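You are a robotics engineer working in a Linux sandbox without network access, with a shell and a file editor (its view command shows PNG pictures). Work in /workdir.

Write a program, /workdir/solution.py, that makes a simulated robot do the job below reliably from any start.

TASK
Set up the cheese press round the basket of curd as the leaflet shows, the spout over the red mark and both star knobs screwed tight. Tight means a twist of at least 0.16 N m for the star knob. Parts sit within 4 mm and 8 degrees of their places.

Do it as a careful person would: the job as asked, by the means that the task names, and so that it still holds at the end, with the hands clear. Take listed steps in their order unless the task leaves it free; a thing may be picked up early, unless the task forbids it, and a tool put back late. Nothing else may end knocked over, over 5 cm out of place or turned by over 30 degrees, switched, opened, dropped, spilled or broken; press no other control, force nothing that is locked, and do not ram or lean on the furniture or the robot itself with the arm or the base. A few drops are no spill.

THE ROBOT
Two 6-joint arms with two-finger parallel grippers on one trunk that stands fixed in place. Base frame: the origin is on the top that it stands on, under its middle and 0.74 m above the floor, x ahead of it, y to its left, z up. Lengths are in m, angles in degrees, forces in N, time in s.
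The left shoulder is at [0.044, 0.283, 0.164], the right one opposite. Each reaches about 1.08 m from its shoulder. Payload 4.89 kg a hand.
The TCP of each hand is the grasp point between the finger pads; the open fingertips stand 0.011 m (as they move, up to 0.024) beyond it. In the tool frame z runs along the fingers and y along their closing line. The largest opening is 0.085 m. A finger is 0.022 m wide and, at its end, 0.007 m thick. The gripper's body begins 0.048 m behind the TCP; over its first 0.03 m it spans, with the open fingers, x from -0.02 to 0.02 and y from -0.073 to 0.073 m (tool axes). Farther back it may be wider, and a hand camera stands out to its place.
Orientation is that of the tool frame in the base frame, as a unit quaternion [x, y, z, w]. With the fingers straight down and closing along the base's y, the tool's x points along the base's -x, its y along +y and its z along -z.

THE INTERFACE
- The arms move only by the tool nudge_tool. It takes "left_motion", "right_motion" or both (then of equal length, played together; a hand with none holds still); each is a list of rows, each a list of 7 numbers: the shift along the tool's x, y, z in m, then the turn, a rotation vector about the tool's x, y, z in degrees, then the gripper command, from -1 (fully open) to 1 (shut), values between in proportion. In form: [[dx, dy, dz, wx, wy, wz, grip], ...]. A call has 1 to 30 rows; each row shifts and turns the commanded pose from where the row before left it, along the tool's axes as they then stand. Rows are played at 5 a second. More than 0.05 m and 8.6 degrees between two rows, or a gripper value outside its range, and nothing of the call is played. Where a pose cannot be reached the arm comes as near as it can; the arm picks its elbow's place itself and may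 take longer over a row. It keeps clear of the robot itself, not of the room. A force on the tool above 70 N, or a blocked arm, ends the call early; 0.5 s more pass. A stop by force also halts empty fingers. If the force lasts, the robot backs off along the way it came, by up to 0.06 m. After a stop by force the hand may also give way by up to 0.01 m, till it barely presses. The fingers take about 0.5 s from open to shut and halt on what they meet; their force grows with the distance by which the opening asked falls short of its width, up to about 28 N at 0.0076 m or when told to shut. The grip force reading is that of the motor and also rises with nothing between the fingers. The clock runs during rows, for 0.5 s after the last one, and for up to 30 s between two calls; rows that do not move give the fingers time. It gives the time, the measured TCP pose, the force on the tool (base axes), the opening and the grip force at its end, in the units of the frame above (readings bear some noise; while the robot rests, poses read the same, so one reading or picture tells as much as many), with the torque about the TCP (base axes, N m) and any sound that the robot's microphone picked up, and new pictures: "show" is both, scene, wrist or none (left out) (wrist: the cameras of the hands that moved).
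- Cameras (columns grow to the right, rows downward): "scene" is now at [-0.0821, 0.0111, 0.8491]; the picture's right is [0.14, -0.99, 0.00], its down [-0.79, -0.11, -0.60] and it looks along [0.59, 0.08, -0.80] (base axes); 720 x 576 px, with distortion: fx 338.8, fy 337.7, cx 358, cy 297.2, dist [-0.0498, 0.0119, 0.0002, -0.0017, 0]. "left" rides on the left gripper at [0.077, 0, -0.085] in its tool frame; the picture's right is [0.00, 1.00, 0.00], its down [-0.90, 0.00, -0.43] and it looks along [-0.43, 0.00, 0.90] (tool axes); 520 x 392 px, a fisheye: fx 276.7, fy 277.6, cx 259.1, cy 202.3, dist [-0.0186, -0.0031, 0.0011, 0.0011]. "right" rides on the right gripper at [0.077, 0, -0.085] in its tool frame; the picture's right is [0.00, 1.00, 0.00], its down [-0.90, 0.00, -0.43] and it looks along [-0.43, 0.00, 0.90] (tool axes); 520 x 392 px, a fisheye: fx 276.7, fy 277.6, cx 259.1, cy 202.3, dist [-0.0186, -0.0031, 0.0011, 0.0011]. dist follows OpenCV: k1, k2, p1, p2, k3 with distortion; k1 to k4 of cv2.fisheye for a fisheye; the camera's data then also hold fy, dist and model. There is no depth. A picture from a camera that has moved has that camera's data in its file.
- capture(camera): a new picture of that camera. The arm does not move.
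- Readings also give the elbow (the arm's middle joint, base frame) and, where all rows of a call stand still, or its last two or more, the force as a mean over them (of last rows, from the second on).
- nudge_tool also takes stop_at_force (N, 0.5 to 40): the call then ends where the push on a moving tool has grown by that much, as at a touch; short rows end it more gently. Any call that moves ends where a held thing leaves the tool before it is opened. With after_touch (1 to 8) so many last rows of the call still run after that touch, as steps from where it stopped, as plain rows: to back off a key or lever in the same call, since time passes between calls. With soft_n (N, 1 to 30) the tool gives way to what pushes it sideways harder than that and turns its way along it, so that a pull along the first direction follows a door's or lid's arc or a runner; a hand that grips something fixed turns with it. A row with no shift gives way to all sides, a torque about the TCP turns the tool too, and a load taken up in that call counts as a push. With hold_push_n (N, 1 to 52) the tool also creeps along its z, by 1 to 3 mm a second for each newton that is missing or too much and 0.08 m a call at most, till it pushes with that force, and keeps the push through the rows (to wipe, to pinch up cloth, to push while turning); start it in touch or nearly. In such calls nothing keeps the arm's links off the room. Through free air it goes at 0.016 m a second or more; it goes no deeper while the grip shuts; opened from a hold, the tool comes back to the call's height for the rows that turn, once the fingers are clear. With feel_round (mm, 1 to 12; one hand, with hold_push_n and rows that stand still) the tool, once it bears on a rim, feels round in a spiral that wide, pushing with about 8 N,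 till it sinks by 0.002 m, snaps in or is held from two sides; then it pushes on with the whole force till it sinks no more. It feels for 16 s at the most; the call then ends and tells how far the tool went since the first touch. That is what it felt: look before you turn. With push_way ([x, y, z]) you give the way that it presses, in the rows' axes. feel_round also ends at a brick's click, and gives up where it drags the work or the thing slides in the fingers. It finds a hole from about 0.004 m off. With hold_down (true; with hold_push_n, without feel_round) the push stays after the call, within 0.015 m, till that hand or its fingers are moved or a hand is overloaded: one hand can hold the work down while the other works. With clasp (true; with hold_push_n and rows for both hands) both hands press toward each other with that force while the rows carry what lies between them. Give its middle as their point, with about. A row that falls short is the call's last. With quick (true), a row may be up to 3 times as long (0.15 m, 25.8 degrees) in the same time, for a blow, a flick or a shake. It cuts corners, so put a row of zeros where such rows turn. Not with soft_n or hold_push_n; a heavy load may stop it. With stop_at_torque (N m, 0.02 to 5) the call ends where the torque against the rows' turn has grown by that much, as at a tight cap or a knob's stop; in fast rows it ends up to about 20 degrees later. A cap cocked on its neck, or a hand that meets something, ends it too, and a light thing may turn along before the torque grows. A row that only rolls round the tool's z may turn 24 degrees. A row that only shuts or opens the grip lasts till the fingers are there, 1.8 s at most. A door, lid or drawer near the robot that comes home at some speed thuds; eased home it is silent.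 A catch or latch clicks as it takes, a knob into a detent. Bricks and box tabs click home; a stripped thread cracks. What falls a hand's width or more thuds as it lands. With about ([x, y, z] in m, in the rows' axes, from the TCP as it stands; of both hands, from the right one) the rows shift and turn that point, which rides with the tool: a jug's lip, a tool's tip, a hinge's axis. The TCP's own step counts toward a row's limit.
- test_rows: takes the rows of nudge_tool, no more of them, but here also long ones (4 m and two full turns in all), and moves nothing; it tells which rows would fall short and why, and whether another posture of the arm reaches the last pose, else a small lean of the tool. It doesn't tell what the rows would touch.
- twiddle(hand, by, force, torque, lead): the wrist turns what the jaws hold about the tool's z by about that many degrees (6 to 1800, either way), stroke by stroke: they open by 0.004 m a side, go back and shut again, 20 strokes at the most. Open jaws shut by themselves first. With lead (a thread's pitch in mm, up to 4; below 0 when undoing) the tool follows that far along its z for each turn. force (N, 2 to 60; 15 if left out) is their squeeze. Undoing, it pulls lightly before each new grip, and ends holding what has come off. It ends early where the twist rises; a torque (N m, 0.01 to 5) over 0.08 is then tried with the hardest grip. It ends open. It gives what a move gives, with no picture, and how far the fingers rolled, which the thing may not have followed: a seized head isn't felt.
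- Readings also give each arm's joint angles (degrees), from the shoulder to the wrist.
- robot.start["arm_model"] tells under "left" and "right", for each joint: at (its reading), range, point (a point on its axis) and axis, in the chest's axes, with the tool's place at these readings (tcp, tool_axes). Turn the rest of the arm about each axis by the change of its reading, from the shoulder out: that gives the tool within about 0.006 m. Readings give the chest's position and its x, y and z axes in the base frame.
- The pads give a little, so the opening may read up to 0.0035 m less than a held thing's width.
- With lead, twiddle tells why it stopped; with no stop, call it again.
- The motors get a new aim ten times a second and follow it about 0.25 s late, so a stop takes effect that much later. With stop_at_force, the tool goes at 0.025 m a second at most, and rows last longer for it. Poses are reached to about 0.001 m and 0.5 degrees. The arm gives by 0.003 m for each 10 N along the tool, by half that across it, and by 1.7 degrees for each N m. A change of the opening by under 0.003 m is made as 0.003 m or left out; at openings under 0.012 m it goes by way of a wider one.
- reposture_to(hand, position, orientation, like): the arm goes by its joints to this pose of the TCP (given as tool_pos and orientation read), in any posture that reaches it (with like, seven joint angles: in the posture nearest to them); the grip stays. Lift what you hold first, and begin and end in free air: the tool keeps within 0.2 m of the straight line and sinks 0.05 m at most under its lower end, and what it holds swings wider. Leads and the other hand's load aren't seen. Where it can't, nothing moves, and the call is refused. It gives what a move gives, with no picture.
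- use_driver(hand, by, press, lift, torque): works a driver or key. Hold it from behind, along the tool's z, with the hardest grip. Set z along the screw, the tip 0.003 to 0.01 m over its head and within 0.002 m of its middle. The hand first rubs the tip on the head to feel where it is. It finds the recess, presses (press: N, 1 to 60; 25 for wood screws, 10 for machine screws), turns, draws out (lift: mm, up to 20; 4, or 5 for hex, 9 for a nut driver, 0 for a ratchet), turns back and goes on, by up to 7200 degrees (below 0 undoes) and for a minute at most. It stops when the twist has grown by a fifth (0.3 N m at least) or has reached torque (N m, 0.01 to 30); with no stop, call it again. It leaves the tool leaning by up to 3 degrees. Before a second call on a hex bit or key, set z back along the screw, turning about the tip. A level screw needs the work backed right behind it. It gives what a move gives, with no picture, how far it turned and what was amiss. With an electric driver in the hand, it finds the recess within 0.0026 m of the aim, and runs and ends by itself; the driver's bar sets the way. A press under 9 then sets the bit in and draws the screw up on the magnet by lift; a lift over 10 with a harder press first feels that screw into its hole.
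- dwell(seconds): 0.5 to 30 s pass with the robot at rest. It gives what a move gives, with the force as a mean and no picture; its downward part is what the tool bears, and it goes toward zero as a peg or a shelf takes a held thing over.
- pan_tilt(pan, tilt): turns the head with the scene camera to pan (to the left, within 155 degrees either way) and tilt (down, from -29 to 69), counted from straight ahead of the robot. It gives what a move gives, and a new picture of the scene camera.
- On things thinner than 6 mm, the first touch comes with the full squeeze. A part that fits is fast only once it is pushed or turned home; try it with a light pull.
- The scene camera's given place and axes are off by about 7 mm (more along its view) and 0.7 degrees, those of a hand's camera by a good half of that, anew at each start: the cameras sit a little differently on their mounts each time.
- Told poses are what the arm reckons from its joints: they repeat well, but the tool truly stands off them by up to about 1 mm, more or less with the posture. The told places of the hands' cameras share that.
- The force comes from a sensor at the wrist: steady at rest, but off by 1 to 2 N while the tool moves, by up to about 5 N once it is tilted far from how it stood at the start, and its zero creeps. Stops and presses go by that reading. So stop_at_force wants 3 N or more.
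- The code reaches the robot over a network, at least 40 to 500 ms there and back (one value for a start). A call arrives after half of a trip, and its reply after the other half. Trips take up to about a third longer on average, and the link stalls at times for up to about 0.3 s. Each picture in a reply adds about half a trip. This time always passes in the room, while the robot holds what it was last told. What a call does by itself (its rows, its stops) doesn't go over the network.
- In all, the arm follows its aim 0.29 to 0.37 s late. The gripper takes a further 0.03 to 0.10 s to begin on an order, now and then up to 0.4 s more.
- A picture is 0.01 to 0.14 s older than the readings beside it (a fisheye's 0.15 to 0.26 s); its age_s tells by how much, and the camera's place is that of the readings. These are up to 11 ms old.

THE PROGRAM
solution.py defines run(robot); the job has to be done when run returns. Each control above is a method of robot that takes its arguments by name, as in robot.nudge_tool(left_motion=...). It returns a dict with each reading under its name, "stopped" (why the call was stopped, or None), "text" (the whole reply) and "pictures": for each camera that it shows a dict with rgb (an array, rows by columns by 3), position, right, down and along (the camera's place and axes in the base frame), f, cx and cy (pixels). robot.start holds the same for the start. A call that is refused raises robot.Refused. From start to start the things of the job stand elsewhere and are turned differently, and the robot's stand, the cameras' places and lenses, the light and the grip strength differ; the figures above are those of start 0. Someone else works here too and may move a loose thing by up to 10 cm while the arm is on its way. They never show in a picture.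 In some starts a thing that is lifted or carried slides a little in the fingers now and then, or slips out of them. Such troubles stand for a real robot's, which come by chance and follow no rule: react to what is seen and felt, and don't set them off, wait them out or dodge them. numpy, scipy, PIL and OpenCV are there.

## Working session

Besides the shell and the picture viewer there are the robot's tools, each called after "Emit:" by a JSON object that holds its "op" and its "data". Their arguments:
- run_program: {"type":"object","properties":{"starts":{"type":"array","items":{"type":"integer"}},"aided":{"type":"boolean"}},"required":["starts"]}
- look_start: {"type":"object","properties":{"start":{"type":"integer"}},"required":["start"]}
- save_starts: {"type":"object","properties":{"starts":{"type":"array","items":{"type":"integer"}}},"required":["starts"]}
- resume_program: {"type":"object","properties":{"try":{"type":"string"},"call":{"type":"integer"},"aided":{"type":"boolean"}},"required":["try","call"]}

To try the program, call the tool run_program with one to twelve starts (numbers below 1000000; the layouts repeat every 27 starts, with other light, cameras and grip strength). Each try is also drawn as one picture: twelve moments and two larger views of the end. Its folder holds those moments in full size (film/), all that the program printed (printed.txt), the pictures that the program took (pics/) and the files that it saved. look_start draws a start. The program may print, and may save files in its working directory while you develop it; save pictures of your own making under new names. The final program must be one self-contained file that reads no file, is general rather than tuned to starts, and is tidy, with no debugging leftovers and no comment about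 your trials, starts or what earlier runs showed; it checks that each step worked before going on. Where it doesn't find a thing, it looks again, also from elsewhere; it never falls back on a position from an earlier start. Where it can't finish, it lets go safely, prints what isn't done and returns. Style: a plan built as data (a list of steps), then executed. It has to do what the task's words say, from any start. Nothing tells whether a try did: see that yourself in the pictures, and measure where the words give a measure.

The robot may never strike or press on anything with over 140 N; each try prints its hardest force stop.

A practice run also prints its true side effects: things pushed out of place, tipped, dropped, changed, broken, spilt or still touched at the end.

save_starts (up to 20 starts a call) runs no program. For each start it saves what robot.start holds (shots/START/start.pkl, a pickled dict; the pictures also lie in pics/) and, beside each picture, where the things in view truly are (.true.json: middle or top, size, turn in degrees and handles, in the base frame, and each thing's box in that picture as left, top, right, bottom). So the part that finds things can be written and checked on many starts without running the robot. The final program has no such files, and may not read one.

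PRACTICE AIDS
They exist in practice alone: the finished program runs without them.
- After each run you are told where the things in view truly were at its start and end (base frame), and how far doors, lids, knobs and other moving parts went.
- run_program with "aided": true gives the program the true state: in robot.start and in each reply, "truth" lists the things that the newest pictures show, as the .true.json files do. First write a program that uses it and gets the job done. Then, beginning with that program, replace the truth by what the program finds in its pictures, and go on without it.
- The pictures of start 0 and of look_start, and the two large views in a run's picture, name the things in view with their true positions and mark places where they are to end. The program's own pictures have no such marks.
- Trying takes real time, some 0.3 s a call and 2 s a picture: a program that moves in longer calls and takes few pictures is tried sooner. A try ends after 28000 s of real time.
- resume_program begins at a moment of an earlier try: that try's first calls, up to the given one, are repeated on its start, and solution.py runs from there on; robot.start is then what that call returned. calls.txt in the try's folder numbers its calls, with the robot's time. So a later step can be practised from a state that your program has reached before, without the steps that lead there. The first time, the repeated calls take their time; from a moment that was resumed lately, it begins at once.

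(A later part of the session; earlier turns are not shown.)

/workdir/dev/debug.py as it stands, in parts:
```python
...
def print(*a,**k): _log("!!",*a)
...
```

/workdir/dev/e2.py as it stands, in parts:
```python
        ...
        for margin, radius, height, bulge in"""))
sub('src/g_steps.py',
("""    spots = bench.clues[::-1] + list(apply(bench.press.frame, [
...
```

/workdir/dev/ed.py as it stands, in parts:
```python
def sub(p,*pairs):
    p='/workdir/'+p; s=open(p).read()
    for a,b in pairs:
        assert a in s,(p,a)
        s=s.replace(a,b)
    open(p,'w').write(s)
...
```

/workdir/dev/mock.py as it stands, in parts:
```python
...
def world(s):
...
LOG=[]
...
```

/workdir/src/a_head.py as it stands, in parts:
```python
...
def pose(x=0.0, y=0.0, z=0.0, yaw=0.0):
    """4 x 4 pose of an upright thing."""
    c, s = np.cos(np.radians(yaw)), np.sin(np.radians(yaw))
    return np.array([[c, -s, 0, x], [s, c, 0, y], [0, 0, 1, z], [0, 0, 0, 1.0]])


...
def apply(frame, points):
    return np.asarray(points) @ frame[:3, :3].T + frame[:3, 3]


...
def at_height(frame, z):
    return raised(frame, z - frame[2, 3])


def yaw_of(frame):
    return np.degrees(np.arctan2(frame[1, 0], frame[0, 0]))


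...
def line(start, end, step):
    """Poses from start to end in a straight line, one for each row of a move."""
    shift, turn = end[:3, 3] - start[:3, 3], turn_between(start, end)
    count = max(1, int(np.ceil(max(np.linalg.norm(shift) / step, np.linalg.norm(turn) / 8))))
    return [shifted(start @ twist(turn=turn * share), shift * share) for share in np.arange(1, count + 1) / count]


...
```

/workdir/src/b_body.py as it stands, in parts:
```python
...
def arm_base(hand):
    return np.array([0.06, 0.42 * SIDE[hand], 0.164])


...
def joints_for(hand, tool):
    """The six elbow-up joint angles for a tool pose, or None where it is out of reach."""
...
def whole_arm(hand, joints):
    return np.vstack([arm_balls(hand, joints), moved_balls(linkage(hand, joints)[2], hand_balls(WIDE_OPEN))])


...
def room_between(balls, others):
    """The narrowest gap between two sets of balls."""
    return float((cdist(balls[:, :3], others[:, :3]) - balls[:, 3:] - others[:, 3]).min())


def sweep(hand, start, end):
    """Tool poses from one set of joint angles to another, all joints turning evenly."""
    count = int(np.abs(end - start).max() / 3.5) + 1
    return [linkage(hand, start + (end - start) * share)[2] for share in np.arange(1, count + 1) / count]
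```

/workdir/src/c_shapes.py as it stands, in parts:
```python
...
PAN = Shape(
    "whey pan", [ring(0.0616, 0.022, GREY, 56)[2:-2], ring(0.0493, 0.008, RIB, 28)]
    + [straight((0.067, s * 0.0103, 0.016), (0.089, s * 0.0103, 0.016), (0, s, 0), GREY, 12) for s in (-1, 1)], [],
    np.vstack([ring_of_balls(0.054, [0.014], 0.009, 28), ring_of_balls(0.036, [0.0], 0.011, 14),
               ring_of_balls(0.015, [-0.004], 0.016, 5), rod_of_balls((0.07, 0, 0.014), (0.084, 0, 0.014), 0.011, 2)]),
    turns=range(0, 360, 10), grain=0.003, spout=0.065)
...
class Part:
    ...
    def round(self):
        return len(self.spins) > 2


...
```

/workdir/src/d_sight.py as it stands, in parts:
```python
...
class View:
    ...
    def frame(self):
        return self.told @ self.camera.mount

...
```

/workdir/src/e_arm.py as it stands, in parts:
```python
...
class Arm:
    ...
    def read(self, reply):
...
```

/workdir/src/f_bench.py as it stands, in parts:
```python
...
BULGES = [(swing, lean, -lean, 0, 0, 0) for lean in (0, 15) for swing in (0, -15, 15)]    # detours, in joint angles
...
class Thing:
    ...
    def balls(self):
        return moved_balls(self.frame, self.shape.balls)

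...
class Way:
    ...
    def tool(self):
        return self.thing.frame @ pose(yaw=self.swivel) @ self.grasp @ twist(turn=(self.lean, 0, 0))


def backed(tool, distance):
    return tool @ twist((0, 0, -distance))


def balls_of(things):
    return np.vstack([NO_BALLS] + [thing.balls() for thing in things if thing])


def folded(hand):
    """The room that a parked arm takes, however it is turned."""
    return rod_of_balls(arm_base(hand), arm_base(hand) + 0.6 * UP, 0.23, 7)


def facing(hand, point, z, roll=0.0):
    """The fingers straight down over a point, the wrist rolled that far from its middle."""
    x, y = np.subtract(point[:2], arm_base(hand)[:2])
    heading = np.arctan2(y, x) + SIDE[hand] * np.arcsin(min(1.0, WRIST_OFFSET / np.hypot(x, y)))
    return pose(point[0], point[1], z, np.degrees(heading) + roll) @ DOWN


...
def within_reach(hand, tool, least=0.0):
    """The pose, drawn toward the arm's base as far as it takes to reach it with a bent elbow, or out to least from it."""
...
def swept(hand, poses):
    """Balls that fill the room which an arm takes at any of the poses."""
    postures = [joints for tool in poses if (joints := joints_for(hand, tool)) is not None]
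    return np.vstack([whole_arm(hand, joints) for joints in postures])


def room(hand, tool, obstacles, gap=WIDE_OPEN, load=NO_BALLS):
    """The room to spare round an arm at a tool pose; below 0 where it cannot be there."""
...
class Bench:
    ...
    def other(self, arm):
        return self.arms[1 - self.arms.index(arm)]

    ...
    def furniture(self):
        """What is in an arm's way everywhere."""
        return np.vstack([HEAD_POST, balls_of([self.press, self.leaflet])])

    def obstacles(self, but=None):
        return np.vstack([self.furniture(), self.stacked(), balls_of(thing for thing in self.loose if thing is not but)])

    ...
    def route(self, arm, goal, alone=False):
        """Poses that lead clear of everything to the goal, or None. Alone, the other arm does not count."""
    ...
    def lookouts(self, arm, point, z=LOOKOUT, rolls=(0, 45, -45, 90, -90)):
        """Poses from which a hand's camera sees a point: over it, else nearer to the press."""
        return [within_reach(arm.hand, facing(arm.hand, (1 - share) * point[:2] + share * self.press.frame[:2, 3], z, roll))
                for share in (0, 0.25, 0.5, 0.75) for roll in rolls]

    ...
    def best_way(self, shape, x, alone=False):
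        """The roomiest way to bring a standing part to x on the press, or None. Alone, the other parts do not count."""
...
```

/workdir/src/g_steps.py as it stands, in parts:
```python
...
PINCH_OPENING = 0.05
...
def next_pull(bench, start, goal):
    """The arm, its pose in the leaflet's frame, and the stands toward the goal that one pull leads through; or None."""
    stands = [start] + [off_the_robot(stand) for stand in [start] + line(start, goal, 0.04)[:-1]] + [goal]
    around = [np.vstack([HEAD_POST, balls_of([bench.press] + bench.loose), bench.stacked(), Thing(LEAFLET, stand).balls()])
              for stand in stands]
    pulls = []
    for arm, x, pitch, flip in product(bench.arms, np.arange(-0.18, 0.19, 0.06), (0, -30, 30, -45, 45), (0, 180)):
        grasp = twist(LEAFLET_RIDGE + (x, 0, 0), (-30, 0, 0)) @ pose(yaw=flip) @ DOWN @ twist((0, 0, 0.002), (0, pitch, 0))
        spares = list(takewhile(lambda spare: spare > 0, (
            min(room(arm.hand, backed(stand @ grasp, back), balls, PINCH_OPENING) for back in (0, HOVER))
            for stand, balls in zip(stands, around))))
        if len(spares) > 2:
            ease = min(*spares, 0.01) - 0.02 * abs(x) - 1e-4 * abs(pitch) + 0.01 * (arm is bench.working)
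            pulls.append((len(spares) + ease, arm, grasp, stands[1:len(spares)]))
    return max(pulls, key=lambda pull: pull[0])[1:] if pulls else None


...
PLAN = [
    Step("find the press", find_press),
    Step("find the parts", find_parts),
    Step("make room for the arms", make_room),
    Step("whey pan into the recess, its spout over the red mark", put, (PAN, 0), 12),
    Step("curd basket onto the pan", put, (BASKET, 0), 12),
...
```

```bash
cd /workdir; cat src/c_shapes.py
```

```text
# ---------------------------------------------------------------- the things of the job

# A contrast weighs the step in brightness, warmth and greenness from outside an edge to inside it.
PALE_WOOD, PINE, DARK_WOOD, CARD = (2.0, -2.0, 3.0), (2.5, -2.5, 12.0), (-2.0, 0, -10.0), (0.3, -1.0, 0)
GREY, WHITE, BLACK, RED, HOLE = (0, -3.0, 0), (1.5, -1.8, 0), (-1.0, -1.5, 0), (0, 0, -4.0), (-2.0, 0, 0)
RIB, CURD, PEG_TOP = (2.0, 0, 0), (-1.5, 2.0, 0), (3.0, 0, 0)
ALWAYS, FAR_SIDE, NEAR_SIDE, FROM_ABOVE, FROM_BELOW = 0, 1, -1, 2, -2     # when an edge shows

TABLE_TOP, BOARD_TOP, BATTEN_TOP = 0.0, 0.016, 0.024
PRESS_TOP, ROD_TOP, ROD_REACH = 0.031, 0.191, 0.095
LEAFLET_RIDGE = np.array([0.0, 0.0565, 0.266])


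def edge_points(points, along, out, contrast, side=ALWAYS):
    """Rows of place, direction along the edge, direction out of the thing, contrast and side."""
    columns = [np.broadcast_to(c, (len(points), 3)) for c in (points, along, out, contrast)]
    return np.column_stack(columns + [np.full(len(points), side)])


def ring(radius, z, contrast, count, side=ALWAYS, x=0.0, lobes=0.0):
    angle = (np.arange(count) + 0.5) * 2 * np.pi / count
    reach = radius - lobes * np.cos(6 * angle)
    points = np.column_stack([x + reach * np.cos(angle), reach * np.sin(angle), np.full(count, z)])
    along = np.roll(points, -1, axis=0) - np.roll(points, 1, axis=0)
    along /= np.linalg.norm(along, axis=1, keepdims=True)
    return edge_points(points, along, np.cross(along, UP), contrast, side)


def straight(start, end, out, contrast, count, side=ALWAYS):
    along = np.subtract(end, start)
    return edge_points(np.linspace(start, end, count), along / np.linalg.norm(along), out, contrast, side)


def rectangle(half_x, half_y, z, corner, contrast, step, side=ALWAYS, y=0.0):
    a, b = half_x - corner, half_y - corner
    return np.vstack([line for s in (-1, 1) for line in (
        straight((-a, y + s * half_y, z), (a, y + s * half_y, z), (0, s, 0), contrast, int(2 * a / step) + 2, side),
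        straight((s * half_x, y - b, z), (s * half_x, y + b, z), (s, 0, 0), contrast, int(2 * b / step) + 2, side))])


def ring_of_balls(reach, heights, radius, count):
    return np.vstack([np.column_stack([ring(reach, z, GREY, count)[:, :3], np.full(count, radius)]) for z in heights])


def sheet_of_balls(half_x, low, high, radius):
    """Balls over a flat sheet that runs along x and from the (y, z) of low to that of high."""
    rows = np.linspace(low, high, int(np.hypot(*np.subtract(high, low)) / (1.4 * radius)) + 2)
    count = int(2 * half_x / (1.4 * radius)) + 2
    return np.vstack([rod_of_balls((-half_x, *row), (half_x, *row), radius, count) for row in rows])


@dataclass(eq=False)
class Shape:
    """A thing in its own frame, whose origin is the middle of its foot."""
    name: str
    rims: list                  # edges that are fixed on the thing
    flanks: list                # upright cylinders: x, radius, foot, top, contrast
    balls: np.ndarray
    turns: tuple = (0,)         # the yaws at which it looks different
    rests: tuple = (BOARD_TOP, TABLE_TOP)
    grain: float = 0.002        # the step in which it is searched for
    spout: float = np.inf       # the x beyond which its edges are a spout's
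    any_ground: bool = False    # whether its edges may have any contrast
    sure: float = 0.65          # the quality from which a sighting of it is believed
    tilts: tuple = (0,)         # the tilts about its x at which it may lie
    solid: bool = False         # whether its cylinders hide each other's outlines

    def edges(self, eye):
        """The edges that show from an eye at that place in the thing's frame."""
        rows = list(self.rims)
        for x, radius, foot, top, contrast in self.flanks:
            distance, toward = np.hypot(eye[0] - x, eye[1]), np.arctan2(eye[1], eye[0] - x)
            if distance < radius + 0.012:
                continue
            for angle in toward + np.array([-1, 1]) * np.arccos(radius / distance):
                out = np.array([np.cos(angle), np.sin(angle), 0])
                rows.append(straight(radius * out + (x, 0, foot), radius * out + (x, 0, top), out, contrast,
                                     int((top - foot) / 0.005) + 2))
        rows = np.vstack(rows)
        rays, side = rows[:, :3] - eye, rows[:, 12] * np.sign(eye[2] - rows[:, 2])
        shown = np.where(np.abs(side) > 1, side, side * np.sum(rays * rows[:, 6:9], axis=1)) >= 0
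        for _, radius, foot, top, _ in self.flanks * self.solid:
            for z in np.linspace(foot, top, 4):
                through = eye + rays * (z - eye[2]) / (rays[:, 2:] + 1e-9)
                shown &= (np.hypot(through[:, 0], through[:, 1]) > 0.9 * radius) | (np.abs(side) > 1)
        return rows[shown]

    def points(self, frame):
        return apply(frame, np.vstack(self.rims)[:, :3])

    def foot(self, frame):
        return self.points(frame)[:, 2].min()

    def lying(self, tilt):
        """Its frame when it lies tilted on level ground, with its middle over the origin."""
        points = self.points(twist(turn=(tilt, 0, 0)))
        return twist((0, -(points[:, 1].min() + points[:, 1].max()) / 2, -points[:, 2].min()), (tilt, 0, 0))


RODS = (-ROD_REACH, ROD_REACH)
PRESS = Shape(
    "press", [rectangle(0.12, 0.078, z, 0.014, PALE_WOOD, 0.008, side) for z, side in ((PRESS_TOP, FAR_SIDE), (0.002, NEAR_SIDE))]
    + [rectangle(0.02, 0.006, PRESS_TOP, 0.002, RED, 0.005, y=-0.072)],
    [(x, 0.005, 0.045, 0.186, GREY) for x in RODS],
    np.vstack([sheet_of_balls(0.103, (-0.061, 0.014), (0.061, 0.014), 0.017)]
              + [(*point[:3], 0.007) for point in rectangle(0.113, 0.071, 0.024, 0.005, GREY, 0.012)]
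              + [rod_of_balls((x, 0, 0.035), (x, 0, ROD_TOP - 0.005), 0.0055, 20) for x in RODS]),
    turns=range(0, 360, 6), rests=(TABLE_TOP,), grain=0.004)
LEAFLET = Shape(
    "leaflet", [rectangle(0.21, 0.0965, 0.002, 0.01, CARD, 0.02),
                straight(LEAFLET_RIDGE - (0.2, 0, 0), LEAFLET_RIDGE + (0.2, 0, 0), (0, 0.5, 0.87), CARD, 20)]
    + [straight((s * 0.21, -0.082, 0.027), (s * 0.21, 0.051, 0.257), (s, 0, 0), CARD, 12) for s in (-1, 1)], [],
    np.vstack([sheet_of_balls(0.204, (-0.093, 0.006), (0.053, 0.26), 0.008),
               sheet_of_balls(0.198, (-0.06, -0.008), (0.084, -0.008), 0.016)]
              + [rod_of_balls((x, 0.06, 0.01), (x, 0.025, 0.2), 0.012, 12) for x in (-0.13, 0.13)]),
    turns=range(0, 360, 3), rests=(TABLE_TOP,), grain=0.006)
PAN = Shape(
    "whey pan", [ring(0.0616, 0.022, GREY, 56)[2:-2], ring(0.0493, 0.008, RIB, 28)]
    + [straight((0.067, s * 0.0103, 0.016), (0.089, s * 0.0103, 0.016), (0, s, 0), GREY, 12) for s in (-1, 1)], [],
    np.vstack([ring_of_balls(0.054, [0.014], 0.009, 28), ring_of_balls(0.036, [0.0], 0.011, 14),
               ring_of_balls(0.015, [-0.004], 0.016, 5), rod_of_balls((0.07, 0, 0.014), (0.084, 0, 0.014), 0.011, 2)]),
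    turns=range(0, 360, 10), grain=0.003, spout=0.065)
BASKET = Shape(
    "curd basket", [ring(0.045, 0.09, WHITE, 48, FAR_SIDE), ring(0.045, 0.0, WHITE, 32, NEAR_SIDE),
                    ring(0.041, 0.05, CURD, 32, FAR_SIDE)],
    [(0, 0.045, 0.008, 0.085, WHITE)],
    np.vstack([ring_of_balls(0.036, (0.009, 0.024, 0.039, 0.054, 0.068, 0.081), 0.01, 18),
               rod_of_balls((0, 0, 0.025), (0, 0, 0.025), 0.03, 1)]), grain=0.003)
DISC = Shape(
    "pressing disc", [ring(0.04, 0.012, PINE, 48, FAR_SIDE), ring(0.0395, 0.001, PINE, 48, NEAR_SIDE)], [],
    np.vstack([ring_of_balls(0.033, [0.005], 0.007, 20), ring_of_balls(0.019, [0.004], 0.008, 10),
               rod_of_balls((0, 0, 0.012), (0, 0, 0.037), 0.01, 4)]))
PEG = Shape("disc's peg", [ring(0.0095, 0.046, PEG_TOP, 32, FAR_SIDE)], [(0, 0.01, 0.03, 0.044, PEG_TOP)], DISC.balls)
BLOCK = Shape(
    "pressing block", [ring(0.02, 0.05, DARK_WOOD, 32, FAR_SIDE), ring(0.0195, 0.0, DARK_WOOD, 24, NEAR_SIDE),
                       ring(0.0106, 0.05, HOLE, 24)],
    [(0, 0.02, 0.005, 0.045, DARK_WOOD)], ring_of_balls(0.011, (0.009, 0.02, 0.031, 0.042), 0.0095, 8))
BORE = Shape("block's bore", BLOCK.rims[2:], [], BLOCK.balls)
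BAR = Shape(
    "cross bar", [rectangle(0.118, 0.02, z, 0.007, PINE, 0.008, side) for z, side in ((0.02, FAR_SIDE), (0.001, NEAR_SIDE))]
    + [ring(0.0056, 0.02, HOLE, 16, x=x) for x in RODS], [],
    sheet_of_balls(0.108, (-0.01, 0.01), (0.01, 0.01), 0.011),
    turns=range(0, 180, 3), rests=(BATTEN_TOP, BOARD_TOP, TABLE_TOP))
COLLAR = Shape(
    "thrust collar", [ring(0.013, 0.018, WHITE, 32), ring(0.0054, 0.018, HOLE, 16)], [],
    ring_of_balls(0.005, [0.009], 0.009, 6), grain=0.0015)
KNOB = Shape(
    "star knob", [ring(0.019, 0.024, contrast, 48, side, lobes=0.0017) for contrast, side in ((BLACK, FAR_SIDE), (GREY, NEAR_SIDE))], [],
    ring_of_balls(0.009, [0.013], 0.012, 6), turns=range(0, 60, 15), grain=0.0015)


def close_up(shape, *rims):
    """A shape as it shows from close by, where shade and the fingers change its contrasts."""
    return replace(shape, rims=list(rims) or shape.rims, any_ground=True)


CLOSE_UP = {
    PAN: PAN, BASKET: close_up(BASKET), BAR: close_up(BAR),
    DISC: close_up(DISC, ring(0.04, 0.012, PINE, 48, FAR_SIDE), ring(0.0394, 0.012, PINE, 36, NEAR_SIDE),
                   ring(0.0394, 0.001, PINE, 36, NEAR_SIDE), ring(0.009, 0.046, PEG_TOP, 24)),
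    BLOCK: close_up(BLOCK, ring(0.0202, 0.05, DARK_WOOD, 32, FAR_SIDE), ring(0.0192, 0.0, DARK_WOOD, 24, NEAR_SIDE),
                    ring(0.0106, 0.05, HOLE, 24)),
    COLLAR: close_up(COLLAR, ring(0.0129, 0.018, WHITE, 32, FAR_SIDE), ring(0.0125, 0.0, WHITE, 32, NEAR_SIDE),
                     ring(0.0055, 0.018, HOLE, 16)),
    KNOB: close_up(KNOB, ring(0.0189, 0.024, BLACK, 48, lobes=0.0017), ring(0.0189, 0.0135, BLACK, 48, NEAR_SIDE, lobes=0.0017))}


def fallen(shape, contrast, tilts, drums, bores=(), sure=0.72):
    """A shape of drums (radius, foot, top, lobes) and bores (radius, z), as it shows from any side."""
    rims = [ring(radius, z, contrast, 24 + int(500 * radius), side, lobes=lobes)
            for radius, foot, top, lobes in drums for z, side in ((top, FAR_SIDE), (foot, NEAR_SIDE))]
    holes = [ring(radius, z, HOLE, 12, FROM_ABOVE if z else FROM_BELOW) for radius, z in bores]
    return replace(shape, rims=rims + holes, flanks=[(0, *drum[:3], contrast) for drum in drums],
                   turns=range(0, 360, 15), tilts=tilts, solid=True, sure=sure)


FALLEN = {
    PAN: PAN, BAR: replace(BAR, rims=BAR.rims[:2], tilts=(0, 90), sure=0.75),
    BASKET: fallen(BASKET, WHITE, (0, 90), [(0.045, 0, 0.09, 0)], [(0.042, 0.09)]),
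    DISC: fallen(DISC, PINE, (0, 153), [(0.0398, 0, 0.012, 0), (0.01, 0.012, 0.046, 0)]),
    BLOCK: fallen(BLOCK, DARK_WOOD, (0, 60, 90), [(0.02, 0, 0.05, 0)], [(0.0106, 0), (0.0106, 0.05)], 0.6),
    COLLAR: fallen(COLLAR, GREY, (0, 55, 90), [(0.0129, 0, 0.018, 0)], [(0.0055, 0), (0.0055, 0.018)]),
    KNOB: fallen(KNOB, BLACK, (0, 66, 90, 180), [(0.019, 0.0135, 0.023, 0.0017), (0.0108, 0, 0.0135, 0)], [(0.0048, 0)], 0.56)}


@dataclass(eq=False)
class Part:
    """How a shape is taken and where on the press it belongs."""
    shape: Shape
    seated: Shape               # what shows of it once it is in place
    grasps: list                # tool poses in its frame
    width: float                # the opening that reads while it is held
    opening: float              # the opening with which the fingers come and go
    entry: float                # the height of its foot where it starts to go in
    seat: float                 # the height of its foot once it is in
    slack: float                # how far off it may be and still go in
    spins: tuple = range(0, 360, 30)    # the yaws, from the press's, at which it may sit
    leans: tuple = (0, 7, -7, 14, -14)  # how the hand may lean to take it
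    roll: float = 0.0           # the best roll of the wrist for setting it down
    overtravel: float = 0.008   # how far below its seat it is aimed
    leeway: float = 0.009       # how far from its seat's height it may seem to stop, and still be in
    stray: float = 0.0035       # how far beside its seat it may seem to lie, and still be in
    wide: bool = False          # whether it may tip in the fingers
    stands: tuple = (0,)        # the tilts at which it may be let go after a fall, the best first

    @property
    def round(self):
        return len(self.spins) > 2


def rim_grasps(radius, z, angles, pitches=(0,)):
    """Grasps of a round wall, with the ends of the pads at z and the hand pitched along the wall."""
    return [pose(yaw=angle) @ pose(radius, 0, z, flip) @ DOWN @ twist(turn=(0, pitch, 0)) @ twist((0, 0, -1.5e-4 * abs(pitch) - 0.019))
            for angle, flip, pitch in product(angles, (90, -90), pitches)]


def middle_grasps(z, step):
    return [pose(0, 0, z, yaw) @ DOWN for yaw in range(0, 360, step)]


PARTS = {part.shape: part for part in (
    Part(PAN, PAN, rim_grasps(0.0603, 0.0152, (35, 50, 145, 160, 180, 200, 215, 310, 325), (0, 10, -10)), 0.0044, 0.022,
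         entry=PRESS_TOP, seat=0.027, slack=0.002, spins=(-90,), leans=(0,), leeway=0.002, stray=0.0025, wide=True),
    Part(BASKET, BASKET, rim_grasps(0.0435, 0.069, range(0, 360, 30), (0, 10, -10)), 0.0052, 0.028,
         entry=0.049, seat=0.031, slack=0.002, leans=(0,), wide=True),
    Part(DISC, PEG, middle_grasps(0.049, 30), 0.02, 0.036, entry=0.121, seat=0.081, slack=0.0018, stands=(0, 65)),
    Part(BLOCK, BORE, middle_grasps(0.054, 30), 0.0396, 0.055, entry=0.127, seat=0.093, slack=0.001, stands=(0, 180, 90)),
    Part(BAR, BAR, middle_grasps(0.025, 180), 0.04, 0.06, entry=ROD_TOP, seat=0.143, slack=0.001,
         spins=(0, 180), wide=True, stands=(0, 180, 50, 130)),
    Part(COLLAR, COLLAR, middle_grasps(0.0265, 30), 0.026, 0.044, entry=ROD_TOP, seat=0.163, slack=0.0008,
         overtravel=-0.0005, stands=(0, 180, 90)),
    Part(KNOB, KNOB, middle_grasps(0.03, 60), 0.0344, 0.055, entry=ROD_TOP, seat=ROD_TOP, slack=0.0015,
         spins=range(0, 360, 15), roll=150, leeway=0.006, stands=(0, 90)))}


def holds(contact, reach, width, opening, pitch=180):
    """Grasps that close along a contact's y and reach that far past it, each with its width and opening."""
    return [(contact @ pose(yaw=flip) @ twist(turn=(0, angle, 0)) @ twist((0, 0, reach - FINGERTIP)), width, opening)
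            for flip, angle in product((0, 180), range(-pitch, min(pitch + 1, 180), 15))]


def across(z, x=0.0):
    return pose(x, 0, z, 90) @ DOWN


def endwise(z, y=0.0):
    return twist((0, y, z), (90, 0, 0))


# The further ways to hold a part that has fallen.
HOLDS = {
    PAN: [(grasp, PARTS[PAN].width, PARTS[PAN].opening) for grasp in PARTS[PAN].grasps],
    BASKET: holds(across(0.087, 0.0435), 0.018, 0.007, 0.024, 60),
    DISC: holds(across(0.049), 0.024, 0.02, 0.036, 30) + holds(across(0.006), 0.02, 0.08, WIDE_OPEN),
    BLOCK: holds(across(0.025), 0.011, 0.04, 0.058) + holds(endwise(0.025), 0.011, 0.05, 0.066),
    BAR: holds(pose(z=0.014) @ DOWN, 0.008, 0.04, 0.06, 30) + holds(endwise(0.01, 0.014), 0.008, 0.02, 0.034, 30),
    COLLAR: (holds(across(0.012), 0.006, 0.026, 0.04) + holds(across(0.006), 0.006, 0.026, 0.04)
             + holds(endwise(0.009), 0.006, 0.018, 0.03)),
    KNOB: holds(across(0.019), 0.008, 0.038, 0.054, 105) + holds(pose(0, -0.003, 0.0035, 90), 0.001, 0.022, 0.036, 60)}
```

```bash
cd /workdir; cat dev/mock.py; cat dev/x14.py; cat dev/debug.py; cat dev/why.sh; cat dev/drop.py dev/quick.py; cat dev/ed.py
```

```text
import sys,time
exec(open('v0.py').read())
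for f in ('e_arm','f_bench','g_steps'): exec(compile(open(f'/workdir/src/{f}.py').read(),f,'exec'))
NAMES={'pan':PAN,'basket':BASKET,'disc':DISC,'block':BLOCK,'cross':BAR,'collar':COLLAR,'knob':KNOB}
LEAF={4:(.19,.215,47),10:(.21,.115,87),25:(.233,-.332,90.4)}
class Fake:
    class Refused(Exception): pass
    def __init__(s,st): s.start=st; s.r={k:v for k,v in st.items()}; s.rows=0; s.calls=0; s.b=None; s.minroom=1
    def set(s,h,T):
        j=joints_for(h,T); assert j is not None,('unreachable',h,T[:3,3])
        assert abs(j[5]-s.r[h+'_joint angles'][6])<40 or s.free,'roll jump'
        s.r[h+'_tool_pos']=T[:3,3].tolist(); s.r[h+'_orientation']=Rotation.from_matrix(T[:3,:3]).as_quat().tolist(); s.r[h+'_joint angles']=np.insert(j,2,0).tolist()
    def nudge_tool(s,**k):
        s.free=False
        h='left' if 'left_motion' in k else 'right'; T=tool_of(s.r,h); s.calls+=1; s.r['stopped']=None
        for r in k[h+'_motion']:
            assert np.linalg.norm(r[:3])<.05 and np.linalg.norm(r[3:6])<8.6,r
            if max(map(abs,r[:6]))>1e-9: T=T@twist(r[:3],r[3:6]); s.set(h,T)
            s.rows+=1; g=(1-r[6])/2*.085
            s.r[h+'_finger_gap']=max(g,s.width)
        return dict(s.r)
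    def reposture_to(s,hand,position,orientation,like):
        s.free=True; T=twist(position); T[:3,:3]=Rotation.from_quat(orientation).as_matrix(); s.set(hand,T); return dict(s.r)
    def twiddle(s,**k): return dict(s.r,stopped='twist')
    width=.002
def world(s):
    st=start(s); T=truth(s); rb=Fake(st); b=Bench(rb,[st.arguments for st in PLAN if st.action is put]); b.true=[]
    for t in T:
        F=pose(*t['centre'][:2],t['foot_top_z'][0],t['yaw'])
        if 'base' in t['name']: b.press=Thing(PRESS,F)
        if 'leaflet' in t['name']: b.leaflet=Thing(LEAFLET,F)
        for n,sh in NAMES.items():
            if n in t['name'] and 'laundry' not in t['name']:
                b.true.append(Thing(sh,F@pose(yaw=-90)@pose(-.0155) if sh is PAN else F))
    if s in LEAF: x,y,w=LEAF[s]; b.leaflet=Thing(LEAFLET,pose(x,y,0,w))
    b.leaflet_home=b.leaflet; return b
class V:
    def __init__(s,arm): s.tool=arm.tool; s.screens=NO_BALLS; s.frame=arm.tool@twist((.077,0,-.085))
LOG=[]
Arm.look=lambda s:V(s)
def fit(shape,guess,views,*a,**k):
    if k.get('calibrate'): LOG.append(f'cal{len(views)}')
    return Sighting(guess,1,1)
def find(view,shape,*a,**k): return [Sighting((B.press if shape is PRESS else B.leaflet).frame,1,1)]
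Fake.capture=lambda s,**k:None
Bench.head_view=lambda s,r=None:None
def note(s,view,middle):
    for t in list(s.true):
        if np.abs(t.frame[:2,3]-middle[:2]).max()<.21: s.true.remove(t); s.loose.append(t)
    LOG.append('look')
Bench.note_standing=note; Bench.check_loose=lambda s,v:None; Bench.note_fallen=lambda s,v,m:None
def measure(*a): pass
def sight_in(*a): pass
_take=take
def take(b,way):
    b.robot.width=PARTS[way.thing.shape].width; LOG.append(way.thing.shape.name.split()[-1]+':'+way.arm.hand[0]+str(round(tilt_of(way.tool@DOWN)) or '')); _take(b,way)
def start_thread(arm): 
    arm.move(raised(arm.tool,.003)); return True
_sl=pull_leaflet
def pull_leaflet(b,arm,grasp,goal):
    b.robot.width=.002; LOG.append('SLIDE %.2f/%.3f %s x%.2f p%.0f'%(apart(goal[-1],b.leaflet.frame),apart(goal[-1],b.leaflet_home.frame),arm.hand,grasp[0,3],np.degrees(np.arcsin(grasp[0,2])))); _sl(b,arm,grasp,goal)
_feel=Arm.feel
def feel(s,goal,**k):
    if s.held and s.held.shape is not COLLAR and goal[2,3]<s.tool[2,3] and (goal@s.held.frame)[2,3]<PARTS[s.held.shape].seat: goal=raised(goal,PARTS[s.held.shape].overtravel)
    return _feel(s,goal,**k)
Arm.feel=feel
_pk=Bench.park
def park(s,arm,busy): _pk(s,arm,busy); LOG.append('park%s(%.0f,%.2f)'%(arm.hand[0],arm.joints[0],arm.tool[2,3]))
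Bench.park=park
if __name__=='__main__':
  for s in eval(sys.argv[1]):
    B=world(s); t0=time.time(); LOG.clear()
    for st in PLAN:
        if st.action is tighten: continue
        try: st.action(B,*st.arguments)
        except (Setback,AssertionError) as e: LOG.append(f'!!!{st.aim}: {e}'); break
    print(s,'%.0fs rows %d calls %d'%(time.time()-t0,B.robot.rows,B.robot.calls),' '.join(LOG),flush=True)
exec(open('mock.py').read().split("if __name__")[0])
import traceback
B=world(25)
for st in PLAN[:4]:
    try: st.action(B,*st.arguments)
    except Setback as e: print(''.join(traceback.format_exc().split('File')[-4:])[-600:]); break
print(LOG); print('leaflet',B.leaflet.frame[:2,3],yaw_of(B.leaflet.frame))
for a in B.arms: print(a.hand,a.tool[:3,3].round(3),a.joints.round(0),a.held is not None)
way=B.best_way(PAN,0); arm=way.arm; print(arm.hand,way.tool[:3,3],way.score)
goals=[within_reach(arm.hand, backed(way.tool, back)) for back in (0.15, 0.11, 0.2)]+B.lookouts(arm,way.thing.frame[:3,3])[:3]
print([round(room(arm.hand,g,B.obstacles(),arm.gap),3) for g in goals],'start',room(arm.hand,arm.tool,B.obstacles(),arm.gap))
print([B.route(arm,g,alone=True) is not None for g in goals],[B.route(arm,g) is not None for g in goals])


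# ======== DEBUG
import pickle as _pk, time as _tm, functools as _ft, traceback as _tb
np.set_printoptions(legacy='1.25',precision=4,suppress=True,linewidth=200)
_G={'t':0,'n':0,'bench':None}
def _d(F): return '(%.4f,%.4f,%.4f,y%.1f,t%.1f)'%(*F[:3,3],yaw_of(F),min(tilt_of(F),180-tilt_of(F)))
_LF=open('log.txt','a')
def _log(*a):
    _LF.write(' '.join(map(str,('[%d %.0f]'%(_G['n'],_G['t']),)+a))+'\n'); _LF.flush()
_print=print
def print(*a,**k): _log("!!",*a)
_fit=fit; _find=find; _depth=[0]
def find(view,shape,*a,**k):
    _depth[0]+=1
    try: r=_find(view,shape,*a,**k)
    finally: _depth[0]-=1
    _log('    find',shape.name,[_d(s.frame)+'q%.2f s%.2f'%(s.quality,s.shown) for s in r[:3] if s.quality>.45]); return r
def fit(shape,guess,views,error,*a,**k):
    r=_fit(shape,guess,views,error,*a,**k)
    if not _depth[0]:
        _log('    fit',shape.name,len(views),_d(r.frame),'d',np.round((r.frame-guess)[:3,3]*1000,1),'q%.2f s%.2f'%(r.quality,r.shown),'' if r.whole else 'NOSPOUT',
             ('mount',np.round(views[0].camera.mount[:3,3]*1000,1),np.round(turn_between(np.eye(4),views[0].camera.mount),2)) if k.get('calibrate') else '')
        _pk.dump(dict(n=_G['n'],shape=shape.name,guess=guess,frame=r.frame,error=error,a=a,k=k,views=[getattr(v,'id',None) for v in views],mount=views[0].camera.mount,q=r.quality),open('fits.pkl','ab'))
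    return r
_vi=View.__init__; _vn=[0]
def _vinit(self,camera,picture,screens=NO_BALLS):
    _vi(self,camera,picture,screens); self.id=_vn[0]; _vn[0]+=1
    p={k:v for k,v in picture.items() if k!='rgb'}; p['jpg']=cv2.imencode('.png',picture['rgb'])[1]
    _pk.dump(dict(id=self.id,n=_G['n'],picture=p,screens=screens),open('views.pkl','ab'))
View.__init__=_vinit
def _quiet(name):
    fn=getattr(Bench,name)
    def _n(self,*a):
        _depth[0]+=1; before=list(self.loose)
        try: fn(self,*a)
        finally: _depth[0]-=1
        if before!=self.loose or name=='note_fallen': _log('  ',name,'+',[t.shape.name+_d(t.frame)+'T%.0f'%tilt_of(t.frame) for t in self.loose if t not in before],'-',[t.shape.name for t in before if t not in self.loose])
    setattr(Bench,name,_n)
for _x in ('check_loose','note_standing','note_fallen'): _quiet(_x)
_ff=find_fallen
def find_fallen(*a):
    r=_ff(*a); _log('    fallen',a[1].name,[_d(s.frame)+'T%.0f q%.2f s%.2f'%(tilt_of(s.frame),s.quality,s.shown) for s in r[:1]]); return r
class _R:
    def __init__(s,r): s._r=r; s.start=r.start; s.Refused=r.Refused
    def __getattr__(s,name):
        def f(**k):
            r=getattr(s._r,name)(**k); _G['n']+=1; _G['t']=r.get('time',_G['t'])
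            h=k.get('hand') or ('left' if 'left_motion' in k else 'right' if 'right_motion' in k else None)
            rows=k.get(f'{h}_motion')
            _pk.dump((_G['n'],name,k,{a:b for a,b in r.items() if a not in('pictures',)}),open('calls.pkl','ab'))
            if h and (r['stopped'] or r.get('heard') or name!='nudge_tool' or 'stop_at_force' in k or 'hold_push_n' in k or (len(rows) in(1,3) and 'show' not in k and rows[0][:6]==rows[-1][:6] and max(map(abs,rows[0][:6]))<1e-9)):
                _log('  ',h[0],name[:5],len(rows or []),{a:b for a,b in k.items() if a in('stop_at_force','hold_push_n','by')} or '',r[h+'_tool_pos'],'F',r[h+'_wrist_force'],'Mz',r[h+'_moment'][2],'gap',r[h+'_finger_gap'],('TOUCH' if 'changed by as much' in (r['stopped'] or '') else r['stopped'] or ''),r.get('heard',''),r.get('fingers rolled',''))
            if r.get('truth') and r.get('pictures'):
                for t in [t for t in r['truth'] if 'shirt' not in t['name'] and 'tub' not in t['name']]:
                    key=(t['name'],tuple(t['centre']),t.get('tilt'))
                    if key not in _G.setdefault('seen',set()): _G['seen'].add(key); _log('      T',t['name'],t['centre'],t.get('yaw'),t.get('tilt'),t.get('foot_top_z'))
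            return r
        return f
def _wrap(name):
    fn=globals()[name]
    @_ft.wraps(fn)
    def g(*a,**k):
        _log('>',name,*[(f'{x.arm.hand} {x.thing.shape.name} {_d(x.tool)} lean {x.lean} spin {x.spin} tilt {x.tilt} w {x.width} score {x.score:.3f}' if isinstance(x,Way) else x.hand if isinstance(x,Arm) else _d(x) if isinstance(x,np.ndarray) else x.aim if isinstance(x,Step) else '') for x in a[1:]])
        return fn(*a,**k)
    globals()[name]=g
for _x in ('carry_out','take','insert','set_down','slide_leaflet','check_seat','start_thread'): _wrap(_x)
_co=carry_out
def carry_out(bench,step):
    _G['bench']=bench
    _pk.dump(dict(n=_G['n'],aim=step.aim,mounts=[a.camera.mount for a in bench.arms]+[bench.head.mount],cal=[a.calibrated for a in bench.arms],working=bench.working and bench.working.hand,
        things={k:(lambda v:[(t.shape.name,t.frame) for t in v] if isinstance(v,list) else v and (v.shape.name,v.frame))(getattr(bench,k)) for k in('press','leaflet','leaflet_home','loose','stack','clearings')}),open('states.pkl','ab'))
    return _co(bench,step)
_mv=Arm.move; _st=Arm.settle; _in=[0]
def _m(self,goal,*a):
    b=(self.tool-goal)[:3,3]*1000; _mv(self,goal,*a)
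    if _in[0]: _log('      settle',np.round(b,1),'->',np.round((self.tool-goal)[:3,3]*1000,1),np.round(turn_between(goal,self.tool),2))
def _s(self,*a,**k):
    _in[0]=1
    try: _st(self,*a,**k)
    finally: _in[0]=0
Arm.move=_m; Arm.settle=_s
_park=Bench.park
def _p(self,arm,busy):
    _park(self,arm,busy); _log('   parked',arm.hand,_d(arm.tool),arm.joints)
Bench.park=_p
_run=run
def run(robot):
    t0=_tm.time()
    try: _run(_R(robot))
    except Exception: _tb.print_exc(file=__import__('sys').stdout)
    _print(open("log.txt").read().split("!!")[-1][:60].strip()); print("real %.0f cpu %.0f"%(_tm.time()-t0,_tm.process_time()))
#!/bin/bash
for d in /workdir/runs/$(printf %03d $1)_start${2:-*}; do echo -n "== ${d##*start}"; grep '!!' $d/log.txt | sed -E 's/\[([0-9]+) [0-9]+\] !! /\1 /; s/ (onto|into|over) [^:]*:/:/; s/(first|second) //; s/(thrust|star|pressing|curd|whey|cross|the) //g; s/held thing.*//' | cut -c1-60 | awk '{k=$0; sub(/^[0-9]+ /,"",k); if(k==p){printf ",%s",$1} else {printf " | %s",$0}; p=k} END{print ""}'; done


# ======== FORCED DROPS (dev only): some parts are let fall once on their way to the press
_ins=insert; _dropped=set()
def insert(bench,way,x):
    shape=way.thing.shape; arm=way.arm
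    rng=np.random.default_rng(int(abs(bench.leaflet_home.frame[0,3])*1e6)+len(bench.wanted))
    if (shape,x) not in _dropped and rng.random()<ODDS[shape]:
        _dropped.add((shape,x))
        goal=at_height(bench.press.frame@bench.seat_of(shape,x)@pose(yaw=way.spin),OVER_RODS+.02)@inverse(arm.held.frame)
        poses=bench.route(arm,goal) or line(arm.tool,raised(arm.tool,.2),.03)
        near=[i for i,p in enumerate(poses) if i>2 and apart(p,poses[0])<.09 and i<14] or [2]
        k=int(near[-1-min(len(near)-1,int(rng.integers(0,4)))])
        opened=float(max(-1,1-2*(arm.gap+.007)/WIDE_OPEN))
        rows=[[*map(float,apply(inverse(a),b[:3,3])),*map(float,turn_between(a,b)),1.0 if i<k else opened] for i,(a,b) in enumerate(zip([arm.tool]+poses,poses))][:k+3]
        _log('DROP',shape.name,k,len(poses))
        arm.read(bench.robot.nudge_tool(**{arm.hand+'_motion':rows})); arm.grip=opened; arm.jaws(arm.gap+.01); arm.jaws(0)
        raise Setback('FORCED DROP')
    _dropped.add((shape,x))
    return _ins(bench,way,x)
ODDS={PAN:.5,BASKET:.7,DISC:.4,BLOCK:.9,BAR:.3,COLLAR:.7,KNOB:.9}


# ======== QUICK (no screwing)
PLAN[:]=[s for s in PLAN if s.action not in (screw_down,tighten,return_leaflet)]
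def sub(p,*pairs):
    p='/workdir/'+p; s=open(p).read()
    for a,b in pairs:
        assert a in s,(p,a)
        s=s.replace(a,b)
    open(p,'w').write(s)
def between(p,a,b,new):
    p='/workdir/'+p; s=open(p).read(); i=s.index(a); j=s.index(b,i) if b else len(s)
    open(p,'w').write(s[:i]+new+s[j:])
```

```bash
cd /workdir/dev; cat > x14.py <<'E'
exec(open('mock.py').read().split("if __name__")[0])
import traceback
B=world(25)
for st in PLAN[:3]:
    st.action(B,*st.arguments)
print(LOG); print('leaflet',B.leaflet.frame[:2,3],yaw_of(B.leaflet.frame),'press',B.press.frame[:2,3],yaw_of(B.press.frame))
for a in B.arms: print(a.hand,a.tool[:3,3].round(3),a.joints.round(0),a.held is not None)
way=B.best_way(PAN,0); arm=way.arm; print(arm.hand,way.tool[:3,3],way.score)
goals=[within_reach(arm.hand, backed(way.tool, back)) for back in (0.15, 0.11, 0.2)]+B.lookouts(arm,way.thing.frame[:3,3])[:3]
print([round(room(arm.hand,g,B.obstacles(),arm.gap),3) for g in goals],'start',room(arm.hand,arm.tool,B.obstacles(),arm.gap))
print([B.route(arm,g,alone=True) is not None for g in goals],[B.route(arm,g) is not None for g in goals])
goal=goals[0]; start=arm.tool; obstacles=B.obstacles()
print(joints_for(arm.hand,goal).round(0))
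for radius,height in product((0,.32),(.26,.31,.37,.45,.55)):
    rise, drop = (within_reach(arm.hand, at_height(end, max(height, end[2, 3])), radius) for end in (start, goal))
    first, last = (joints_for(arm.hand, tool) for tool in (rise, drop))
    if first is None or last is None: print(radius,height,'None',first is None,last is None); continue
    for bulge in BULGES[:4]:
        middle = (first + last) / 2 + bulge
        across = sweep(arm.hand, first, middle) + sweep(arm.hand, middle, last)
        sp=lambda P:[room(arm.hand,t,obstacles,arm.gap) for t in P]
        print(radius,height,bulge[:2],'%.3f %.3f %.3f low %.2f'%(min(sp(line(start,rise,.03))),min(sp(across)),min(sp(line(drop,goal,.03))),min(t[2,3] for t in across)), np.argmin(sp(across)),len(across))
E
python3 x14.py
```

```text
['parkl(14,0.45)', 'parkr(-16,0.45)', 'cal6', 'cal1', 'look', 'look', 'look', 'SLIDE 0.32/0.320 right x0.06 p-45']
leaflet [ 0.2308 -0.012 ] 90.40000000000008 press [ 0.533 -0.333] 79.0
left [0.289 0.226 0.45 ] [ 14. -27.  95.  68.  90.  -0.] False
right [0.159 0.079 0.292] [ 77.  27.  67.  50. 120.  12.] False
right [ 0.6229 -0.7318  0.0502] 0.052918950652942436
[0.027, 0.027, 0.027, 0.026, 0.026, 0.026] start 0.01992203343325611
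[True, True, True, True, True, True] [False, False, False, False, False, False]
[-41.  21.  86. 107.  90. -62.]
0 0.26 (0, 0) 0.020 -0.006 0.027 low 0.25 0 34
0 0.26 (-15, 0) 0.020 -0.006 0.027 low 0.25 0 35
0 0.26 (15, 0) 0.020 -0.006 0.027 low 0.25 1 35
0 0.26 (0, 15) 0.020 -0.008 0.027 low 0.20 1 34
0 0.31 (0, 0) 0.025 0.005 0.027 low 0.29 0 34
0 0.31 (-15, 0) 0.025 0.005 0.027 low 0.29 0 35
0 0.31 (15, 0) 0.025 0.005 0.027 low 0.29 1 35
0 0.31 (0, 15) 0.025 0.002 0.027 low 0.23 0 34
0 0.37 (0, 0) 0.030 0.021 0.027 low 0.35 25 34
0 0.37 (-15, 0) 0.030 0.020 0.027 low 0.35 26 35
0 0.37 (15, 0) 0.030 0.021 0.027 low 0.35 26 35
0 0.37 (0, 15) 0.030 0.008 0.027 low 0.29 17 34
0 0.45 (0, 0) 0.030 0.019 0.027 low 0.43 24 34
0 0.45 (-15, 0) 0.030 0.018 0.027 low 0.43 24 35
0 0.45 (15, 0) 0.030 0.019 0.027 low 0.43 25 35
0 0.45 (0, 15) 0.030 -0.001 0.027 low 0.37 17 34
0 0.55 None True False
0.32 0.26 (0, 0) 0.020 -0.006 0.027 low 0.25 0 34
0.32 0.26 (-15, 0) 0.020 -0.006 0.027 low 0.25 0 35
0.32 0.26 (15, 0) 0.020 -0.006 0.027 low 0.25 1 35
0.32 0.26 (0, 15) 0.020 -0.008 0.027 low 0.20 1 34
0.32 0.31 (0, 0) 0.025 0.005 0.027 low 0.29 0 34
0.32 0.31 (-15, 0) 0.025 0.005 0.027 low 0.29 0 35
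0.32 0.31 (15, 0) 0.025 0.005 0.027 low 0.29 1 35
0.32 0.31 (0, 15) 0.025 0.002 0.027 low 0.23 0 34
0.32 0.37 (0, 0) 0.030 0.021 0.027 low 0.35 25 34
0.32 0.37 (-15, 0) 0.030 0.020 0.027 low 0.35 26 35
0.32 0.37 (15, 0) 0.030 0.021 0.027 low 0.35 26 35
0.32 0.37 (0, 15) 0.030 0.008 0.027 low 0.29 17 34
0.32 0.45 (0, 0) 0.030 0.019 0.027 low 0.43 24 34
0.32 0.45 (-15, 0) 0.030 0.018 0.027 low 0.43 24 35
0.32 0.45 (15, 0) 0.030 0.019 0.027 low 0.43 25 35
0.32 0.45 (0, 15) 0.030 -0.001 0.027 low 0.37 17 34
0.32 0.55 None True False
```

```bash
cd /workdir/dev; cat > x14.py <<'E'
exec(open('mock.py').read().split("if __name__")[0])
import traceback
B=world(25)
for st in PLAN[:3]:
    st.action(B,*st.arguments)
way=B.best_way(PAN,0); arm=way.arm
goals=[within_reach(arm.hand, backed(way.tool, back)) for back in (0.15, 0.11, 0.2)]
poses=B.route(arm,goals[0],alone=True); busy=swept(arm.hand,poses)
print([p[:3,3].round(2).tolist() for p in poses[:6]])
self=B; arm=B.other(arm)
base, spots = arm_base(arm.hand), []
now = np.degrees(np.arctan2(*(arm.tool[:3, 3] - base)[1::-1]))
stands = np.vstack([self.furniture(), balls_of([self.leaflet_home])])
for swing, radius, z in product(range(-100, 101, 10), (0.3, 0.4), (0.45, 0.6)):
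    tool = facing(arm.hand, apply(pose(*base, now + swing), (radius, 0, 0)), z)
    joints = joints_for(arm.hand, tool)
    if joints is not None and abs(joints[0]) < 75:
        clear = min(room_between(whole_arm(arm.hand, joints), busy) / 0.15, room(arm.hand, tool, stands) / 0.025, 1.0)
        spots.append((clear - 0.001 * abs(swing) - 0.1 * (z - radius), tool,swing,radius,z,joints))
for s in sorted(spots,key=lambda s:-s[0])[:12]: print('%.2f'%s[0],s[2:5],s[5].round(0),B.route(arm,s[1]) is not None, B.route(arm,s[1],alone=True) is not None)
obst=np.vstack([B.obstacles(),B.other(arm).balls()+(0,0,0,.015)])
print('start',room(arm.hand,arm.tool,obst,arm.gap), room_between(arm.balls(),B.other(arm).balls()))
E
python3 x14.py
```

```text
[[0.16, 0.08, 0.32], [0.16, 0.08, 0.34], [0.19, 0.08, 0.37], [0.21, 0.07, 0.37], [0.24, 0.06, 0.36], [0.27, 0.06, 0.36]]
0.01 (30, 0.3, 0.45) [-16. -27.  95.  68.  90.  -0.] False True
-0.03 (20, 0.3, 0.45) [ -6. -27.  95.  68.  90.   0.] False True
-0.12 (-50, 0.4, 0.6) [71. -3. 53. 50. 90.  0.] False False
-0.16 (90, 0.4, 0.6) [-69.  -3.  53.  50.  90.   0.] False True
-0.18 (40, 0.3, 0.45) [-26. -27.  95.  68.  90.  -0.] False True
-0.19 (20, 0.4, 0.45) [  1. -13.  86.  73.  90.  -0.] False True
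-0.20 (0, 0.3, 0.6) [ 14. -16.  63.  47.  90.   0.] False True
-0.21 (10, 0.3, 0.6) [  4. -16.  63.  47.  90.   0.] False True
-0.23 (20, 0.3, 0.6) [ -6. -16.  63.  47.  90.   0.] False True
-0.25 (-20, 0.3, 0.6) [ 34. -16.  63.  47.  90.   0.] True True
-0.28 (-60, 0.3, 0.45) [ 74. -27.  95.  68.  90.  -0.] False True
-0.28 (-60, 0.3, 0.6) [ 74. -16.  63.  47.  90.  -0.] False True
start -0.0023017531522609 0.0146982468477391
```

```bash
cd /workdir/dev; cp -r ../src ../keep/src_028; cat > e3.py <<'E'
from ed import *
sub('src/g_steps.py',("""        spares = list(takewhile(lambda spare: spare > 0, (
            min(room(arm.hand, backed(stand @ grasp, back), balls, PINCH_OPENING) for back in (0, HOVER))
            for stand, balls in zip(stands, around))))
""","""        spares = list(takewhile(lambda spare: spare > 0, (
            min(room(arm.hand, backed(stand @ grasp, back), np.vstack([balls, folded(bench.other(arm).hand)]), PINCH_OPENING)
                for back in (0, HOVER)) for stand, balls in zip(stands, around))))
"""))
E
python3 e3.py; (python3 mock.py "[25,0,10,13]" > /tmp/m1.txt & python3 mock.py "[8,16,19,26]" > /tmp/m2.txt; wait); cut -c1-330 /tmp/m1.txt /tmp/m2.txt
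```

```text
25 19s rows 1417 calls 190 parkl(14,0.45) parkr(-16,0.45) cal6 cal1 look look look SLIDE 0.28/0.280 right x-0.06 p-45 SLIDE 0.04/0.320 right x-0.12 p0 pan:r basket:r disc:r block:r bar:r collar:r collar:r knob:r knob:r SLIDE 0.29/0.045 right x-0.12 p-45 SLIDE 0.04/0.024 right x0.12 p0 parkr(41,0.45)
0 14s rows 1403 calls 179 parkl(60,0.60) cal6 cal1 look look look SLIDE 0.16/0.160 right x0.00 p30 pan:r basket:r disc:l parkr(48,0.60) cal6 block:l bar:l collar:l collar:l knob:l knob:l SLIDE 0.16/0.000 left x-0.06 p-45 parkl(51,0.45)
10 17s rows 1405 calls 179 parkr(-41,0.45) cal6 cal1 look look look SLIDE 0.12/0.120 left x0.12 p0 pan:r parkl(60,0.60) cal6 basket:r disc:l parkr(46,0.60) block:l bar:l collar:l collar:l knob:l knob:l SLIDE 0.12/0.000 left x0.12 p0 parkl(40,0.45)
13 12s rows 1305 calls 177 parkl(49,0.60) cal6 cal1 look look look SLIDE 0.08/0.080 right x0.00 p30 pan:r basket:r disc:l parkr(45,0.60) cal6 block:l bar:l collar:l collar:l knob:l knob:l SLIDE 0.08/0.000 left x-0.00 p-30 parkl(50,0.45)
8 14s rows 1385 calls 177 parkl(64,0.60) cal6 cal1 look look look SLIDE 0.12/0.120 right x0.00 p30 pan:r basket:r disc:l parkr(24,0.60) cal6 block:l bar:l collar:l collar:l knob:l knob:l SLIDE 0.12/0.000 left x0.12 p0 parkl(42,0.45)
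16 12s rows 1343 calls 177 parkl(55,0.60) cal6 cal1 look look look SLIDE 0.08/0.080 right x-0.12 p0 pan:r basket:r disc:l parkr(47,0.60) cal6 block:l bar:l collar:l collar:l knob:l knob:l SLIDE 0.08/0.000 left x-0.00 p-30 parkl(51,0.45)
19 14s rows 1416 calls 177 parkr(-33,0.45) cal6 cal1 look look look SLIDE 0.08/0.080 left x0.12 p0 pan:r parkl(68,0.60) cal6 basket:r disc:l parkr(38,0.60) block:l bar:l collar:l collar:l knob:l knob:l SLIDE 0.08/0.000 left x0.12 p0 parkl(43,0.45)
26 13s rows 1335 calls 176 parkl(64,0.60) cal6 cal1 look look look SLIDE 0.08/0.080 right x0.00 p30 pan:r basket:r disc:l parkr(35,0.60) cal6 block:l bar:l collar:l collar:l knob:l knob:l SLIDE 0.08/0.000 left x0.18 p-0 parkl(55,0.45)
```

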